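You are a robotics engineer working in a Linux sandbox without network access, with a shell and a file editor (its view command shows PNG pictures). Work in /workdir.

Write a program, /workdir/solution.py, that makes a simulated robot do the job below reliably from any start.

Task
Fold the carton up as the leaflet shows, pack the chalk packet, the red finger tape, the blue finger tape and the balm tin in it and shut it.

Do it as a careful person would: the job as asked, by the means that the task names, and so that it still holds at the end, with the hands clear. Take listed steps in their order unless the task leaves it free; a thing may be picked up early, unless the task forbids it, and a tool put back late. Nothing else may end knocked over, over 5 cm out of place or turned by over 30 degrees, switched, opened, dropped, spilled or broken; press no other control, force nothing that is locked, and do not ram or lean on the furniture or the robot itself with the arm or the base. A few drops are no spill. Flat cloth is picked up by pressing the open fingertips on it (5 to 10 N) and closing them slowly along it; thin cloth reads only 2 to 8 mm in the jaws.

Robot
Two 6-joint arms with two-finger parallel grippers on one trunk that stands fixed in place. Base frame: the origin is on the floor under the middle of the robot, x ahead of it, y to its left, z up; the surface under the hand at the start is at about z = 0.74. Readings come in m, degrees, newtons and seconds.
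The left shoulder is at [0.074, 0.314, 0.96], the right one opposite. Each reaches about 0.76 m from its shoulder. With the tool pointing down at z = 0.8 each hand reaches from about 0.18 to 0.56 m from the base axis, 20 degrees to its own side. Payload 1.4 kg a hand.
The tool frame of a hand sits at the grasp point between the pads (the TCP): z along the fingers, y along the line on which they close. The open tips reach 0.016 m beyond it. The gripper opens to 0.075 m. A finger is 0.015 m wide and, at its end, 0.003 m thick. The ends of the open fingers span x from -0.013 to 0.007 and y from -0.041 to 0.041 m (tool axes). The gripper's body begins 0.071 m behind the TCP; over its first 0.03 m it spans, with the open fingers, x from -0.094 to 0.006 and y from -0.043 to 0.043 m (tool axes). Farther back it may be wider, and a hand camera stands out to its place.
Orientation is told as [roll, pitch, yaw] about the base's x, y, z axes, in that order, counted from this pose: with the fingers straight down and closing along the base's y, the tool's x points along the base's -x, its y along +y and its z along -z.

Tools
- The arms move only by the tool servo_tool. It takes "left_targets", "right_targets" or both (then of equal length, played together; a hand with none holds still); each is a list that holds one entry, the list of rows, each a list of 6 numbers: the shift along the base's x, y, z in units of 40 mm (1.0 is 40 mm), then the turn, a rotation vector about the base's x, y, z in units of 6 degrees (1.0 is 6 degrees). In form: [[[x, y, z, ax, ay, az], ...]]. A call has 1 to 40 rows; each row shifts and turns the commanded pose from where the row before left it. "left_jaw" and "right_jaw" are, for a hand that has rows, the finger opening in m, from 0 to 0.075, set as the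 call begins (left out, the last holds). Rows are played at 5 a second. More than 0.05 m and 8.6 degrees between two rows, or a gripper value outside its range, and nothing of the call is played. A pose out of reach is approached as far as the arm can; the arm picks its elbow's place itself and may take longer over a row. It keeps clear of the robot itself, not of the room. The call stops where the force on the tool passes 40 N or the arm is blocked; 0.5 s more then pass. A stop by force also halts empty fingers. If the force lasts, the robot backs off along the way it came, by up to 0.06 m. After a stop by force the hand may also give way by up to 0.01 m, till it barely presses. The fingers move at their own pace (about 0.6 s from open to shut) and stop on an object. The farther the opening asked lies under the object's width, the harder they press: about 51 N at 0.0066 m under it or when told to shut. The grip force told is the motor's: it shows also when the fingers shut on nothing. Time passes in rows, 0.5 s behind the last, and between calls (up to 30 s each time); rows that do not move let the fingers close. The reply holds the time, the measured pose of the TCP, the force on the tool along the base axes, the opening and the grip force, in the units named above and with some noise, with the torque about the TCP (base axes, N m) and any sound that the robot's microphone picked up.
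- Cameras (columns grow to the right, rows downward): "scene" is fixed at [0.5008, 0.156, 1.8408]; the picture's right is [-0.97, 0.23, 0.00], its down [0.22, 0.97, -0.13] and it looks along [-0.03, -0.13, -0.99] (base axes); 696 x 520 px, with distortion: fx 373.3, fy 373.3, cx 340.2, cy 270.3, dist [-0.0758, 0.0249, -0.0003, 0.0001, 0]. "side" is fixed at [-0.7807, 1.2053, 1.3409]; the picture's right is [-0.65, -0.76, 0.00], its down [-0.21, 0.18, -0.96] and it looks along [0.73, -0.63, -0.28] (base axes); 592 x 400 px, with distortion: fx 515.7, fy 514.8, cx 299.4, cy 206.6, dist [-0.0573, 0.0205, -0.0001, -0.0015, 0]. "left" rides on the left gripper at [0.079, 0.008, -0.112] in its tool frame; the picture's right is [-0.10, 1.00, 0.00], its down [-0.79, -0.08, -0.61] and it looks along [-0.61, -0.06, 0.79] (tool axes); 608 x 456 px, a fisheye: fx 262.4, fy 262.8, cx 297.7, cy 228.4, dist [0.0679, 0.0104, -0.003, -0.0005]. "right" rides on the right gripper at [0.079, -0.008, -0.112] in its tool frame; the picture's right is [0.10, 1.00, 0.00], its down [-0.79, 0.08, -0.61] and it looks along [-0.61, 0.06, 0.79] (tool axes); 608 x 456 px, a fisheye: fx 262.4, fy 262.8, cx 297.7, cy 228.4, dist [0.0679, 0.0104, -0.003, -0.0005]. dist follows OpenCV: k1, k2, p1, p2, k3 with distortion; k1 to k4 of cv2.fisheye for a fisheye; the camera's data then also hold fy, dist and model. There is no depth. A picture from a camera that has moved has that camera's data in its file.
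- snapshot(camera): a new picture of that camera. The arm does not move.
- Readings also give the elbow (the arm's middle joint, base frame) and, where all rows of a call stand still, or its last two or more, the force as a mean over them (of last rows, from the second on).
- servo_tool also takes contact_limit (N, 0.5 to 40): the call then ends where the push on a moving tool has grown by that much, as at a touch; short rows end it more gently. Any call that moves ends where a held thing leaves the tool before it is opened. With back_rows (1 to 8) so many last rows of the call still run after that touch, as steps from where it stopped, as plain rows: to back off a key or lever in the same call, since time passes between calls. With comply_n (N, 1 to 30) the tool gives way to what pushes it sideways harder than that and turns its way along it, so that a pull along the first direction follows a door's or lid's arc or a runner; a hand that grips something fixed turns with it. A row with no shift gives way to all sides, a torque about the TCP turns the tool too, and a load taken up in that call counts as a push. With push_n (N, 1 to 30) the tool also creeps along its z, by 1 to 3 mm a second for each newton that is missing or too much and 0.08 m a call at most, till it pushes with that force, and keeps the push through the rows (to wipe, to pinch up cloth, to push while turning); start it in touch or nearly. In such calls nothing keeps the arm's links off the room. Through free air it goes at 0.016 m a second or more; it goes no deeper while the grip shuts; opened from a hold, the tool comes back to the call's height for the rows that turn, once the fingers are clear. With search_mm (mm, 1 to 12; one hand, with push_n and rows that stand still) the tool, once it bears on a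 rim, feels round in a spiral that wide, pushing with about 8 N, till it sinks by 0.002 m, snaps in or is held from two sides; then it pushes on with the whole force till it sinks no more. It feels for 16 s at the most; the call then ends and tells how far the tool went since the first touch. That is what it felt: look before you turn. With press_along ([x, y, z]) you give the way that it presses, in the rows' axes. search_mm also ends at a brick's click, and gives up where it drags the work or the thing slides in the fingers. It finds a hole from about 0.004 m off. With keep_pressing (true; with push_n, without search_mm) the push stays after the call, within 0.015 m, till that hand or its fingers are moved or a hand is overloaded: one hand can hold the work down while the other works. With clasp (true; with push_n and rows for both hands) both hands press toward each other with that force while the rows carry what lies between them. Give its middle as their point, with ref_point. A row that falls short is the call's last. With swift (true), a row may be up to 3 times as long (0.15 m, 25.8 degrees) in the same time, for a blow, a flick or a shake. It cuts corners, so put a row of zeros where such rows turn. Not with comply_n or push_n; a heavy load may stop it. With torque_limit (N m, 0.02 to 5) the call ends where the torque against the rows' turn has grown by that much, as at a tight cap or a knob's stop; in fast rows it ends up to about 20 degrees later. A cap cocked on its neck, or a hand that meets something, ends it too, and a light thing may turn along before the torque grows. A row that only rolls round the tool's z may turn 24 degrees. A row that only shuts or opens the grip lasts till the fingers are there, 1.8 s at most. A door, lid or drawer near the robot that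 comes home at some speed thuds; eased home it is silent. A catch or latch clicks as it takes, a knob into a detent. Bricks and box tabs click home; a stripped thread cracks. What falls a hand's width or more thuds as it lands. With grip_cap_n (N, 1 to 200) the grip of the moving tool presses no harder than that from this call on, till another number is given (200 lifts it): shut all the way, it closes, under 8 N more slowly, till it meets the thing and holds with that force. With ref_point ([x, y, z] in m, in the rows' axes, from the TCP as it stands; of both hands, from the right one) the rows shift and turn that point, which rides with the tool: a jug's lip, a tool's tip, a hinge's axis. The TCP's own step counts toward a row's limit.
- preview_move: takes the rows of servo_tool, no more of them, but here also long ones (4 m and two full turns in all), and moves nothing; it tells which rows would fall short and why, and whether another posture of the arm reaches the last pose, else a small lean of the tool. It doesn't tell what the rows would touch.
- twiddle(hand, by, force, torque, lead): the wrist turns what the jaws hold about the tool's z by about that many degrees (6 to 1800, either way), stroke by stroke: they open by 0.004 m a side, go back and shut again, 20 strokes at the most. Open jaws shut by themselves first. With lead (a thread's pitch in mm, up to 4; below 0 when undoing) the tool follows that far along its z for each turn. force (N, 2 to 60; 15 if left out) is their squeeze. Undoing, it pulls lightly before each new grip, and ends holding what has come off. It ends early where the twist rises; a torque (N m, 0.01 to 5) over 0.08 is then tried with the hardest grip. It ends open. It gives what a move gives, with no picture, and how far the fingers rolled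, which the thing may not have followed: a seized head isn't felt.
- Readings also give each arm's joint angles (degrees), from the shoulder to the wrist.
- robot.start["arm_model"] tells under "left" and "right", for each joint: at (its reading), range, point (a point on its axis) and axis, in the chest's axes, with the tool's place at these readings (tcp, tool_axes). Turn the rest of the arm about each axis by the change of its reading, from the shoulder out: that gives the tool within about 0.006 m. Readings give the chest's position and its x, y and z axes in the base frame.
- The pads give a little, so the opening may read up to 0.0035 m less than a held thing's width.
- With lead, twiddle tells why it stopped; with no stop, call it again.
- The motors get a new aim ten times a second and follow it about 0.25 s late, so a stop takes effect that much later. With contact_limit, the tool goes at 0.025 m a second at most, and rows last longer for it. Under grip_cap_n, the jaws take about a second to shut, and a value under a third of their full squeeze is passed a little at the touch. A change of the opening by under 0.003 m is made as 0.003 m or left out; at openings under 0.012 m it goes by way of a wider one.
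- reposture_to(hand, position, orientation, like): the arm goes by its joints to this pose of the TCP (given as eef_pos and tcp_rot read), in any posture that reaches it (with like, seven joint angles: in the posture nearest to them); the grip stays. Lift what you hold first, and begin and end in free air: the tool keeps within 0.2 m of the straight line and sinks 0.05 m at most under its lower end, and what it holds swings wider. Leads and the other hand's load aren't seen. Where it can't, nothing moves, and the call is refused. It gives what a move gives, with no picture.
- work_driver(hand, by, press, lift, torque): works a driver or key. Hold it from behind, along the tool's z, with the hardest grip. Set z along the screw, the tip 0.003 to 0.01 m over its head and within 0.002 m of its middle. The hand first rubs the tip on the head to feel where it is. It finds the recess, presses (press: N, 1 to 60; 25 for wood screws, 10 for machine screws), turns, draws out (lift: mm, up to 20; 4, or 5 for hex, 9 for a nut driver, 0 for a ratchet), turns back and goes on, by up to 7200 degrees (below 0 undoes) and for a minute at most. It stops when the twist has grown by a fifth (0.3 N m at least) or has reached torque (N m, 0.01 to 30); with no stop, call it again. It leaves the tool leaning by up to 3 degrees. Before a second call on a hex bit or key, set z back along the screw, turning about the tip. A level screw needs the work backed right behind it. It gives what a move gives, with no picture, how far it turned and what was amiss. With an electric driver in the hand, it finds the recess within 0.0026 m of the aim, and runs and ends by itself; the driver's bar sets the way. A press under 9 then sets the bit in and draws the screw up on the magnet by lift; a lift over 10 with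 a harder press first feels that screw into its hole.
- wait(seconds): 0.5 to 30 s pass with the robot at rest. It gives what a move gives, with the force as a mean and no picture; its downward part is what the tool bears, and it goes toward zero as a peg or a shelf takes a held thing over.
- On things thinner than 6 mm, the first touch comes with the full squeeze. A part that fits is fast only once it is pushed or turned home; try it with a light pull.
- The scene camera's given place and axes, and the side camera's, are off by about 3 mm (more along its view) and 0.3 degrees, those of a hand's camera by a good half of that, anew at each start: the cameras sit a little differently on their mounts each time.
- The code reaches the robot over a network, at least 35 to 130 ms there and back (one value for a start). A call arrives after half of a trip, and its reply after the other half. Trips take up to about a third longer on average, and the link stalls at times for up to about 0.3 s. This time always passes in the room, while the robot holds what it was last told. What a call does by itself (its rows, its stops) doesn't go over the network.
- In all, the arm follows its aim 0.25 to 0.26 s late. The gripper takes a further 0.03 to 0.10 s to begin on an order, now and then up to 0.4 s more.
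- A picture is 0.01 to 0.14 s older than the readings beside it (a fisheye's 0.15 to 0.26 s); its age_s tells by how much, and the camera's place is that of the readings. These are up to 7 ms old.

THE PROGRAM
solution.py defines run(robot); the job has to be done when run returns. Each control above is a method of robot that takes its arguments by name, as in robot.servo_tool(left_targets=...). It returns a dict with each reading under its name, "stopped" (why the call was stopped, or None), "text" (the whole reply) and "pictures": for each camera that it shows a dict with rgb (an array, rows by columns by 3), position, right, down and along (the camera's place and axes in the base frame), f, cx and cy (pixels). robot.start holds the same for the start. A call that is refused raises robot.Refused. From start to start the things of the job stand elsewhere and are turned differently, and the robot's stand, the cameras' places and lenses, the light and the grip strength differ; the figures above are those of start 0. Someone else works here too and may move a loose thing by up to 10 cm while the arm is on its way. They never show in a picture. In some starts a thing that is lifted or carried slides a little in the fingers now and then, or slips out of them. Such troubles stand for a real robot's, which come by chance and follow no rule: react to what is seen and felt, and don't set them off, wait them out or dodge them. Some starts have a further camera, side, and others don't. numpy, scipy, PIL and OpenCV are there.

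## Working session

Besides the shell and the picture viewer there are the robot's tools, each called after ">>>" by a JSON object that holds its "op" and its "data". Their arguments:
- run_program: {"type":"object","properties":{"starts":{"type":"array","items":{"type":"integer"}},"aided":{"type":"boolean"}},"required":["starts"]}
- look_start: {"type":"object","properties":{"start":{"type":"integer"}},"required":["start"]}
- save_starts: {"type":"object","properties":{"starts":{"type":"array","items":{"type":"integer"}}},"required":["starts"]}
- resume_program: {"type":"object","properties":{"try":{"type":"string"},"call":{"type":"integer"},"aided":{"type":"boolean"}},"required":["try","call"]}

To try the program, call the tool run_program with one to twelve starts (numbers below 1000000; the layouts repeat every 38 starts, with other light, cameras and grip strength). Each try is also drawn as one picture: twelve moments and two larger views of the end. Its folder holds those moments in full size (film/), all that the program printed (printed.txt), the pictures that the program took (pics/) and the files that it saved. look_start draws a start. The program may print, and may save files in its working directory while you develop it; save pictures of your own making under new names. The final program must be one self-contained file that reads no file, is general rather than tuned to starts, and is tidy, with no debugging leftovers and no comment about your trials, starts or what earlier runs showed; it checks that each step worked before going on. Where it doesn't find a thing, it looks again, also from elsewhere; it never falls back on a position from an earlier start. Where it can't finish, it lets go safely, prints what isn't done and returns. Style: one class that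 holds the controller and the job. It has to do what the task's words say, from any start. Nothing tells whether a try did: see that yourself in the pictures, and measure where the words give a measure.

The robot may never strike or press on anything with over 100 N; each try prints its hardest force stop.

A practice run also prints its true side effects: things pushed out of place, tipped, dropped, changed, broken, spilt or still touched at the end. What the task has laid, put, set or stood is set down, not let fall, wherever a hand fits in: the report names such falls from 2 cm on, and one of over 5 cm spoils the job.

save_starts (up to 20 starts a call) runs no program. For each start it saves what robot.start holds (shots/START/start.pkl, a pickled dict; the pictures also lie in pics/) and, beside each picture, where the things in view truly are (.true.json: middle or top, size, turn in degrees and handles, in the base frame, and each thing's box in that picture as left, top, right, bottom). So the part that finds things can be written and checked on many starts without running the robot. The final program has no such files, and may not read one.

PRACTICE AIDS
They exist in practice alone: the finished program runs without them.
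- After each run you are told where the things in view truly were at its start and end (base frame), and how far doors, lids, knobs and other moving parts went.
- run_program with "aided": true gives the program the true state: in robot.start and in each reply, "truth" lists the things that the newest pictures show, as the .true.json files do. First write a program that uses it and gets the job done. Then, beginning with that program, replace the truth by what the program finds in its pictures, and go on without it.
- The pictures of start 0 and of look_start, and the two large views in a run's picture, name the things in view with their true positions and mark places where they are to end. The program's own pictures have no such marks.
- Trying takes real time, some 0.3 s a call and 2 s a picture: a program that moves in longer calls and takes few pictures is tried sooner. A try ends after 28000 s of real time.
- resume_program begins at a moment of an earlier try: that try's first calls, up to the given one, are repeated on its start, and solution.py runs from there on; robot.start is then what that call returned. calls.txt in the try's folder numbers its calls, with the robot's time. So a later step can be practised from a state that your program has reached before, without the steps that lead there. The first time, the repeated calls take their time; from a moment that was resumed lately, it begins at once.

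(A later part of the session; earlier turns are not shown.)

```bash
cd /workdir && ls && wc -l src/*.py
```

```text
__pycache__
build.py
cal23.pkl
cal24.pkl
cam.py
core.py
ctl.py
dev.py
devtail.py
e1.py
edge.py
fit0.py
go.sh
jl.py
kin.py
last.sh
lg.sh
lg2.sh
m1.png
m2.png
mont.py
mv.sh
off.py
old
pics
pv.py
runs
shots
solution.py
src
start0
sub.py
summ.py
t1.py
tab.py
tr.py
x_extra.py
z23left.npy
z23right.npy
  115 src/a_head.py
  246 src/a_shape.py
   51 src/b_class.py
  240 src/c_arm.py
  216 src/d_see.py
  122 src/e_about.py
  350 src/f_fold.py
  183 src/g_pack.py
   52 src/h_shut.py
 1575 total
```

```bash
cd /workdir && cat src/a_head.py src/a_shape.py src/b_class.py
```

```text
"""Folds a flat mailer carton, packs four small things into it and shuts it."""
import re
from collections import namedtuple
from itertools import product
from types import SimpleNamespace

import cv2
import numpy as np
from scipy.optimize import least_squares
from scipy.spatial.transform import Rotation

HANDS = {"left": 1, "right": -1}       # and the sign of y on their side
X, Y, UP = np.eye(3)
DEGREE = np.pi / 180
TABLE = 0.74
TABLE_MIDDLE = np.array([0.5, 0.05])   # of the part that is searched
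TABLE_GRID = np.stack(np.meshgrid(np.arange(0.1, 1, 0.005), np.arange(-0.75, 0.75, 0.005), TABLE,
                                  indexing="ij"), -1)[:, :, 0]
TABLE_COLOUR = np.float32([-0.16, -0.07, 4.7])     # logarithms: red and blue over green, brightness
HOME = np.array([0.29, 0.34, 0.88])    # where the left hand waits; the right one opposite
TIP = np.array([0, 0, 0.016])          # the fingertips, in the tool frame
JAW = 0.075                            # the widest opening
DOWN = np.diag([-1.0, 1.0, -1.0])      # the tool's axes at roll = pitch = yaw = 0

# The arms: which of the told joints move, and how these give way.
JOINTS = [0, 1, 3, 4, 5, 6]
STIFFNESS = np.array([80.0, 80, 80, 10, 10, 10])               # N m / rad
FRICTION = np.radians([0.33, 1.15, 0.95, 0.9, 0.75, 0.62])       # lag behind the command
FLEX = np.radians([0.12, 0.08, 0.15, 0.55, 0.55, 0.55])        # unread bend per N m
GRIPPER_CORNERS = np.array([[-0.044, 0.075, -0.09], [-0.044, -0.075, -0.09], [0.1, 0, -0.12]])
HULL = np.array([[x, y * sign, z] for sign in (1, -1) for x, y, z in (
    (0, 0.041, 0.016), (-0.094, 0.043, -0.071), (-0.044, 0.062, -0.09), (0.1, 0.018, -0.12), (-0.044, 0.04, -0.24))])
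CHEST_FRONT, CHEST_MARGIN = 0.15, 0.01
LINK_MASS = np.array([1.3, 1.0, 0.45, 0.4, 0.7])
# Likely size of an arm's errors: joint zeros, sag, base shift and tilt, link lengths, camera mount.
ARM_ERROR = np.r_[np.radians([2] * 6), np.radians([0.1, 0.2, 0.5, 0.5]), [0.01, 0.01, 0.004],
                  np.radians([0.4] * 2), [0.006] * 2, [0.0015] * 3]

SIGHTS = 24                            # views from which these are learnt
UNEXPLAINED = np.repeat([0.0008, 0.2 * DEGREE], 3)             # what is left of them in a view

# A point of a path: the tool's `spot` is `at` a place, the tool has the axes `turn`
# and pushes there with `force`.
Way = namedtuple("Way", "at turn force spot", defaults=(np.zeros(3), TIP))


class Fault(Exception):
    """A step did not go as planned."""


def sin(degrees):
    return np.sin(np.radians(degrees))


def cos(degrees):
    return np.cos(np.radians(degrees))


def unit(vector):
    return np.asarray(vector, float) / np.linalg.norm(vector)


def wrap(degrees):
    return (degrees + 180) % 360 - 180


def spin(vector):
    """The rotation matrix of a rotation vector."""
    return Rotation.from_rotvec(vector).as_matrix()


def about(axis, degrees):
    return spin(unit(axis) * np.radians(degrees))


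def between(a, b):
    """The rotation vector that turns the axes a into the axes b."""
    return Rotation.from_matrix(b @ a.T).as_rotvec()


def square(matrix):
    """The nearest rotation matrix."""
    u, _, v = np.linalg.svd(matrix)
    return u @ v


def slant(camera, lean=0, way=X, tilt=0):
    """Tool axes with the camera on a given side and the fingers down.

    The fingers then swing toward `way` by `tilt`, and away from the camera's side by `lean`.
    """
    z = unit(way * sin(tilt) - UP * cos(tilt))
    x = unit(camera - z * (z @ camera))
    return about(np.cross(UP, camera), lean) @ np.stack([x, np.cross(z, x), z], 1)


def finger(turn, side, opening):
    """In the tool frame, the tip of the finger that lies toward `side`."""
    return TIP + Y * np.sign(turn[:, 1] @ side) * opening / 2


def hull(way):
    """The outermost points of the hand."""
    return way.at + (HULL - way.spot) @ way.turn.T


def raised(way, level):
    """The way, without its push, lifted till no part of the hand is under the level."""
    return Way(way.at + UP * max(0, level - hull(way)[:, 2].min()), way.turn, spot=way.spot)


def rising(out, angle):
    """The direction of card that lay along `out` and is folded up by the angle."""
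    return out * cos(angle) + UP * sin(angle)

# The blank, as it lies flat: x runs across it, y toward the lid, from the middle of the base.
# A panel hangs on its parent by a crease that lies `crease` metres `outward` from that middle.
Panel = namedtuple("Panel", "parent outward crease width outline")
CARD = 0.003
SIDE_NAMES = {1: "right", -1: "left"}
# Where a crease is worked: a point on it, the way out over the flat card, the card's width, the camera's side.
Crease = namedtuple("Crease", "at out width camera")


def strip(start, end, half_width, half_end=None):
    half_end = half_end or half_width
    return [(-half_width, start), (half_width, start), (half_end, end), (-half_end, end)]


def blank():
    panels = {
        "base": Panel(None, Y, 0, 0, strip(-0.0815, 0.0815, 0.0965)),
        "front wall": Panel("base", -Y, 0.0815, 0.0492, strip(-0.0815, -0.1307, 0.0965)),
        "wall top": Panel("front wall", -Y, 0.1307, 0.0067, strip(-0.1307, -0.1374, 0.094)),
        "inner wall": Panel("wall top", -Y, 0.1374, 0.0466, strip(-0.1374, -0.1845, 0.094, 0.091)),
        "back wall": Panel("base", Y, 0.0815, 0.049, strip(0.0815, 0.1304, 0.0965)),
        "lid": Panel("back wall", Y, 0.1304, 0.153, strip(0.1304, 0.2835, 0.092)),
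        "flap": Panel("lid", Y, 0.2835, 0.0415, strip(0.2835, 0.325, 0.087, 0.076))}
    for sign, name in SIDE_NAMES.items():
        side = f"{name} side"
        for part, panel in {
            side: Panel("base", sign * X, 0.0965, 0.0492, [
                (0.0965, -0.078), (0.1457, -0.078), (0.1457, 0.078), (0.0965, 0.078)]),
            f"{name} front ear": Panel(side, -Y, 0.078, 0.0595, [
                (0.0985, -0.078), (0.1445, -0.078), (0.143, -0.1165), (0.1325, -0.1375), (0.0985, -0.1375)]),
            f"{name} back ear": Panel(side, Y, 0.078, 0.0565, [
                (0.0985, 0.078), (0.1445, 0.078), (0.143, 0.118), (0.1325, 0.1345), (0.0985, 0.1345)]),
            f"{name} wing": Panel("lid", sign * X, 0.092, 0.0407, [
                (0.092, 0.136), (0.107, 0.144), (0.121, 0.16), (0.1327, 0.181), (0.1327, 0.261), (0.092, 0.276)]),
        }.items():
            panels[part] = panel._replace(outline=[(sign * x, y) for x, y in panel.outline])
    return panels


def prism(outline, low, high):
    return np.array([(x, y, z) for z in (low, high) for x, y in outline])


def faces(outline):
    """The ten planes (normal, offset) that bound a piece of card; some may repeat."""
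    corners = prism(outline, 0, 0)[:len(outline)]
    normals = np.cross(np.roll(corners, -1, 0) - corners, UP)
    normals *= np.sign(((corners - corners.mean(0)) * normals).sum(1))[:, None]
    normals /= np.linalg.norm(normals, axis=1)[:, None]
    planes = np.c_[normals, (normals * corners).sum(1)]
    return np.vstack([np.r_[UP, CARD], np.r_[-UP, 0], np.resize(planes, (6, 4))])


def rims(panels, spacing=0.004):
    """Points along both rims of every panel: rows of place, direction and the panel's number."""
    rows = []
    for number, panel in enumerate(panels.values()):
        for a, b in zip(np.array(panel.outline), np.roll(panel.outline, -1, 0)):
            count = int(np.linalg.norm(b - a) / spacing)
            rows += [[*(a + (b - a) * (k + 0.5) / count), z, *unit(b - a), 0, number]
                     for k in range(count) for z in (0, CARD)]
    return np.array(rows)


PANELS = blank()
PARTS = list(PANELS)
FACES = np.array([faces(panel.outline) for panel in PANELS.values()])
RIMS = rims(PANELS)


def disc(radius):
    return [(radius * cos(angle), radius * sin(angle)) for angle in range(0, 360, 20)]


def ring(colour):
    return [(colour, prism(disc(0.024), 0, 0.02)), ("ground", prism(disc(0.0135), 0.02, 0.02))]


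# The things to pack; a slot is given in the base frame's axes, from the middle of the carton.
Item = namedtuple("Item", "solids height radius round hand slot")
ITEMS = {
    "red finger tape": Item(ring("red"), 0.02, 0.024, True, "left", (0.042, -0.03)),
    "chalk packet": Item([("white", prism(strip(-0.025, 0.025, 0.0375), 0, 0.024)),
                          ("blue", prism(strip(-0.025, -0.008, 0.0375), 0.024, 0.024))],
                         0.024, 0.045, False, "left", (-0.036, -0.029)),
    "blue finger tape": Item(ring("blue"), 0.02, 0.024, True, "right", (-0.038, 0.033)),
    "balm tin": Item([("green", prism(disc(0.025), 0, 0.02))], 0.02, 0.025, True, "right", (0.038, 0.033))}


def hangs_on(part, other):
    return part == other or part is not None and hangs_on(PANELS[part].parent, other)


CARRIES = np.array([[hangs_on(part, other) for other in PARTS] for part in PARTS])


def panel_frames(place, folds):
    """The turns and shifts that take the panels from the flat blank to where they are."""
    turns, shifts = [about(UP, place[2])], [np.r_[place[:2], TABLE]]
    for part in PARTS[1:]:
        panel = PANELS[part]
        turn, shift = turns[PARTS.index(panel.parent)], shifts[PARTS.index(panel.parent)]
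        fold = about(np.cross(panel.outward, UP), folds[part])
        pivot = panel.outward * panel.crease + UP * CARD / 2
        turns.append(turn @ fold)
        shifts.append(shift + turn @ (pivot - fold @ pivot))
    return np.array(turns), np.array(shifts)


def card_solids(folds):
    """The carton as coloured solids, in its own frame."""
    turns, shifts = panel_frames(np.zeros(3), folds)
    return [("card", prism(panel.outline, 0, CARD) @ turn.T + shift - TABLE * UP)
            for panel, turn, shift in zip(PANELS.values(), turns, shifts)]


def first_hit(eye, targets, turns, shifts):
    """The number of the panel that the eye sees in the direction of each target, or -1."""
    normals = np.einsum("pij,pfj->pfi", turns, FACES[..., :3])
    gap = FACES[..., 3] + np.einsum("pfi,pi->pf", normals, shifts - eye)
    rate = (normals.reshape(-1, 3) @ (targets - eye).T).reshape(*gap.shape, -1)
    reach = gap[..., None] / np.where(rate == 0, 1e-12, rate)
    enter, leave = np.where(rate < 0, reach, 0).max(1), np.where(rate >= 0, reach, np.inf).min(1)
    enter[enter >= leave] = np.inf
    return np.where(np.isfinite(enter.min(0)), enter.argmin(0), -1)


def project(view, points):
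    """Pixels of points in the base frame."""
    x, y, z = np.moveaxis((points - view.eye) @ view.axes, -1, 0)
    k = view.dist
    if view.fisheye:
        radius = np.hypot(x, y) + 1e-12
        angle = np.arctan2(radius, z)
        scale = angle * np.polyval([*k[::-1], 1], np.minimum(angle, 1.5) ** 2) / radius
        flat = x * scale, y * scale
    else:
        x, y = np.clip([x, y] / np.maximum(z, 1e-3), -2, 2)
        r2 = x * x + y * y
        scale = np.polyval([k[4], k[1], k[0], 1], r2)
        flat = (x * scale + 2 * k[2] * x * y + k[3] * (r2 + 2 * x * x),
                y * scale + 2 * k[3] * x * y + k[2] * (r2 + 2 * y * y))
    return np.stack(flat, -1) * view.focal + view.centre


def read(view, pixels):
    """Redness, blueness and brightness, against the table's, at a 2-D array of pixels."""
    return np.moveaxis(cv2.remap(view.colour, pixels.astype(np.float32), None, cv2.INTER_LINEAR,
                                 borderValue=(0, 0, -9)), -1, 0)


def ramp(value, zero, one):
    return np.clip((value - zero) / (one - zero), 0, 1)


def warmth(colour):
    """0 on the table, 1 on card."""
    return (colour[0] - colour[1]) / 0.39


def likeness(colour, kind):
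    """How much, from 0 to 1, colours look like a kind of surface."""
    red, blue, bright = colour
    if kind == "ground":
        return np.maximum(likeness(colour, "table"), likeness(colour, "card"))
    return ramp(bright, -1.7, -1.4) * {
        "table": lambda: ramp(abs(red), 0.11, 0.07) * ramp(abs(blue), 0.11, 0.07),
        "card": lambda: ramp(warmth(colour), 0.45, 0.7) * ramp(blue + 0.15 * red, 0.05, 0.01),
        "white": lambda: ramp(abs(red - 0.16), 0.1, 0.06) * ramp(blue, 0, 0.04) * ramp(bright, -0.7, -0.45),
        "blue": lambda: ramp(blue - red, 0.17, 0.33),
        "red": lambda: ramp(red, 0.3, 0.5) * ramp(blue + 0.15 * red, 0.01, 0.05),
        "green": lambda: ramp(red, -0.1, -0.2) * ramp(blue, -0.02, -0.07),
    }[kind]()


def match(view, solids, around, centre, span, headings, cell, height=0.0):
    """Where on the table, within span of centre, the view best shows coloured convex solids.

    The solids are (kind, corners), later ones hiding earlier ones, and stand on the kind `around`.
    Returns the score, from 0 to 1, and the place (x, y, heading).
    """
    level = TABLE + height
    middle = np.r_[centre[:2], level]
    shadows = []
    for heading in headings:
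        corners = [np.r_[centre[:2], TABLE] + solid @ about(UP, heading).T - view.eye for _, solid in solids]
        shadows.append([(view.eye + part * ((level - view.eye[2]) / part[:, 2:]) - middle)[:, :2] / cell
                        for part in corners])
    band = max(2, round(0.008 / cell))
    half = np.ceil(np.abs(np.vstack(sum(shadows, []))).max(0)).astype(int) + band + 1
    room = np.ceil(np.ones(2) * span / cell).astype(int)
    grid = np.stack(np.meshgrid(*[np.arange(-n, n + 1) * cell for n in half + room], 0), -1)[:, :, 0]
    colour = read(view, project(view, middle + grid))
    kinds = list(dict.fromkeys([around] + [kind for kind, _ in solids]))
    maps = [likeness(colour, kind).astype(np.float32) for kind in kinds]
    best = 0, np.r_[centre[:2], headings[0]]
    for heading, shadow in zip(headings, shadows):
        labels = np.zeros(2 * half[::-1] + 1, np.uint8)
        for (kind, _), outline in zip(solids, shadow):
            hull = cv2.convexHull(np.round((outline + half) * 16).astype(np.int32))
            cv2.fillConvexPoly(labels, hull, kinds.index(kind), shift=4)
        near = cv2.dilate(labels, np.ones((2 * band + 1,) * 2)) > 0
        masks = [((labels == number) & near).astype(np.float32) for number in range(len(kinds))]
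        score = np.prod([cv2.matchTemplate(seen, mask / max(1, mask.sum()), cv2.TM_CCORR).clip(0)
                         for seen, mask in zip(maps, masks)], 0) ** (1 / len(kinds))
        _, top, _, where = cv2.minMaxLoc(score)
        if top > best[0]:
            best = top, np.r_[centre[:2] + (where - room) * cell, heading]
    return best


def seek_rims(view, turns, shifts, reach, parts=PARTS):
    """Find the picture's edges within `reach` pixels of those rims of the parts that should show."""
    rims = RIMS[np.isin(RIMS[:, 6], [PARTS.index(part) for part in parts])]
    owner = rims[:, 6].astype(int)
    points = np.einsum("nij,nj->ni", turns[owner], rims[:, :3]) + shifts[owner]
    along = np.einsum("nij,nj->ni", turns[owner], rims[:, 3:6])
    across = np.cross(points - view.eye, along)
    across /= np.linalg.norm(across, axis=1)[:, None] + 1e-12
    hits = np.array([first_hit(view.eye, points + across * step, turns, shifts) for step in (-3e-4, 3e-4)])
    # Card that faces up is brighter than card that stands; against the table its colour tells.
    facing = turns[:, 2, 2] * np.sign(((view.eye - shifts) * turns[:, :, 2]).sum(1))
    shade, outer = np.diff(np.maximum(facing, 0)[hits], axis=0)[0], (hits < 0).any(0)
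    sign = np.where(outer, np.sign(hits[1] - hits[0]), np.sign(shade))
    keep = (hits == owner).any(0) & (outer | (abs(shade) > 0.4))
    if not keep.any():
        return None
    owner, points, along, outer = owner[keep], points[keep], along[keep], outer[keep]
    across = (across * sign[:, None])[keep]
    pixels = project(view, points)
    normal, tangent = ((project(view, points + 1e-4 * way) - pixels) * 1e4 for way in (across, along))
    scale, length = np.linalg.norm(normal, axis=1), np.linalg.norm(tangent, axis=1) + 1e-9
    steps = np.arange(-reach - 3, reach + 3.1, 0.5)
    line = pixels[:, None] + steps[:, None] * (normal / scale[:, None])[:, None]
    colour = np.mean([read(view, line + k * (tangent / length[:, None])[:, None]) for k in (-1.5, 0, 1.5)], 0)
    card, table = likeness(colour, "card"), likeness(colour, "table")
    signal = np.where(outer[:, None], warmth(colour) / 0.5, colour[2] / 0.2)
    slope = signal[:, 9:-3] - signal[:, 3:-9]
    strength = slope * card[:, 12:] * np.where(outer[:, None], table, card)[:, :-12]
    rows, best = np.arange(len(points)), strength.argmax(1)
    before, top, after = (slope[rows, np.clip(best + k, 0, slope.shape[1] - 1)] for k in (-1, 0, 1))
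    fine = np.clip(0.5 * (after - before) / np.maximum(2 * top - before - after, 1e-6), -1, 1)
    return SimpleNamespace(
        owner=owner, points=points, across=across, scale=scale, pixels=pixels,
        offset=steps[6:-6][best] + fine / 2, found=ramp(strength[rows, best], 0.3, 0.9),
        clear=np.maximum(card, table)[:, [0, -1]].min(1), weight=np.minimum(1, length / scale * 1.3))
class CartonPacker:
    """The controller and the job."""

    def __init__(self, robot):
        self.robot, self.now = robot, robot.start
        self.arms = {hand: self.make_arm(hand) for hand in HANDS}
        self.lost = set()                       # hands whose commanded pose the robot has changed by itself
        self.clicks = 0
        self.table_colour = {}                  # as each camera sees it
        self.wall = -np.inf                     # y of the wall on the right, once it is seen
        self.place = None                       # of the carton: x, y, heading
        self.folds = dict.fromkeys(PARTS, 0.0)
        self.items = {}                         # name: place
        for hand in HANDS:
            self.take_over(hand)

    def steps(self):
        return [("finding the carton and the things", self.get_bearings),
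                ("making room", self.make_room),
                ("folding the sides up", self.fold_sides),
                ("folding the ears in", self.fold_ears),
                ("folding the front wall up and rolling it in", self.fold_front),
                ("creasing the lid's wings and flap", self.crease_lid),
                ("folding the back wall up", self.fold_back),
                ("packing", self.pack),
                ("shutting the lid", self.shut)]

    def work(self):
        """Do the steps in order, and leave the hands clear whatever comes of them."""
        steps = self.steps()
        for number, (_, step) in enumerate(steps):
            try:
                step()
            except Fault as fault:
                print(f"Gave up, as {fault}. Not done:", "; ".join(name for name, _ in steps[number:]))
                break
        self.recover()

    def persist(self, failure, look, done, act, tries=4):
        """Look, and act till a look shows that it is done; `act` gets the number of its try."""
        for attempt in range(tries + 1):
            try:
                look()
                if done():
                    return
                if attempt < tries:
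                    act(attempt)
            except (Fault, self.robot.Refused) as fault:
                print("Trying again:", fault)
                self.recover()
        raise Fault(failure)
```

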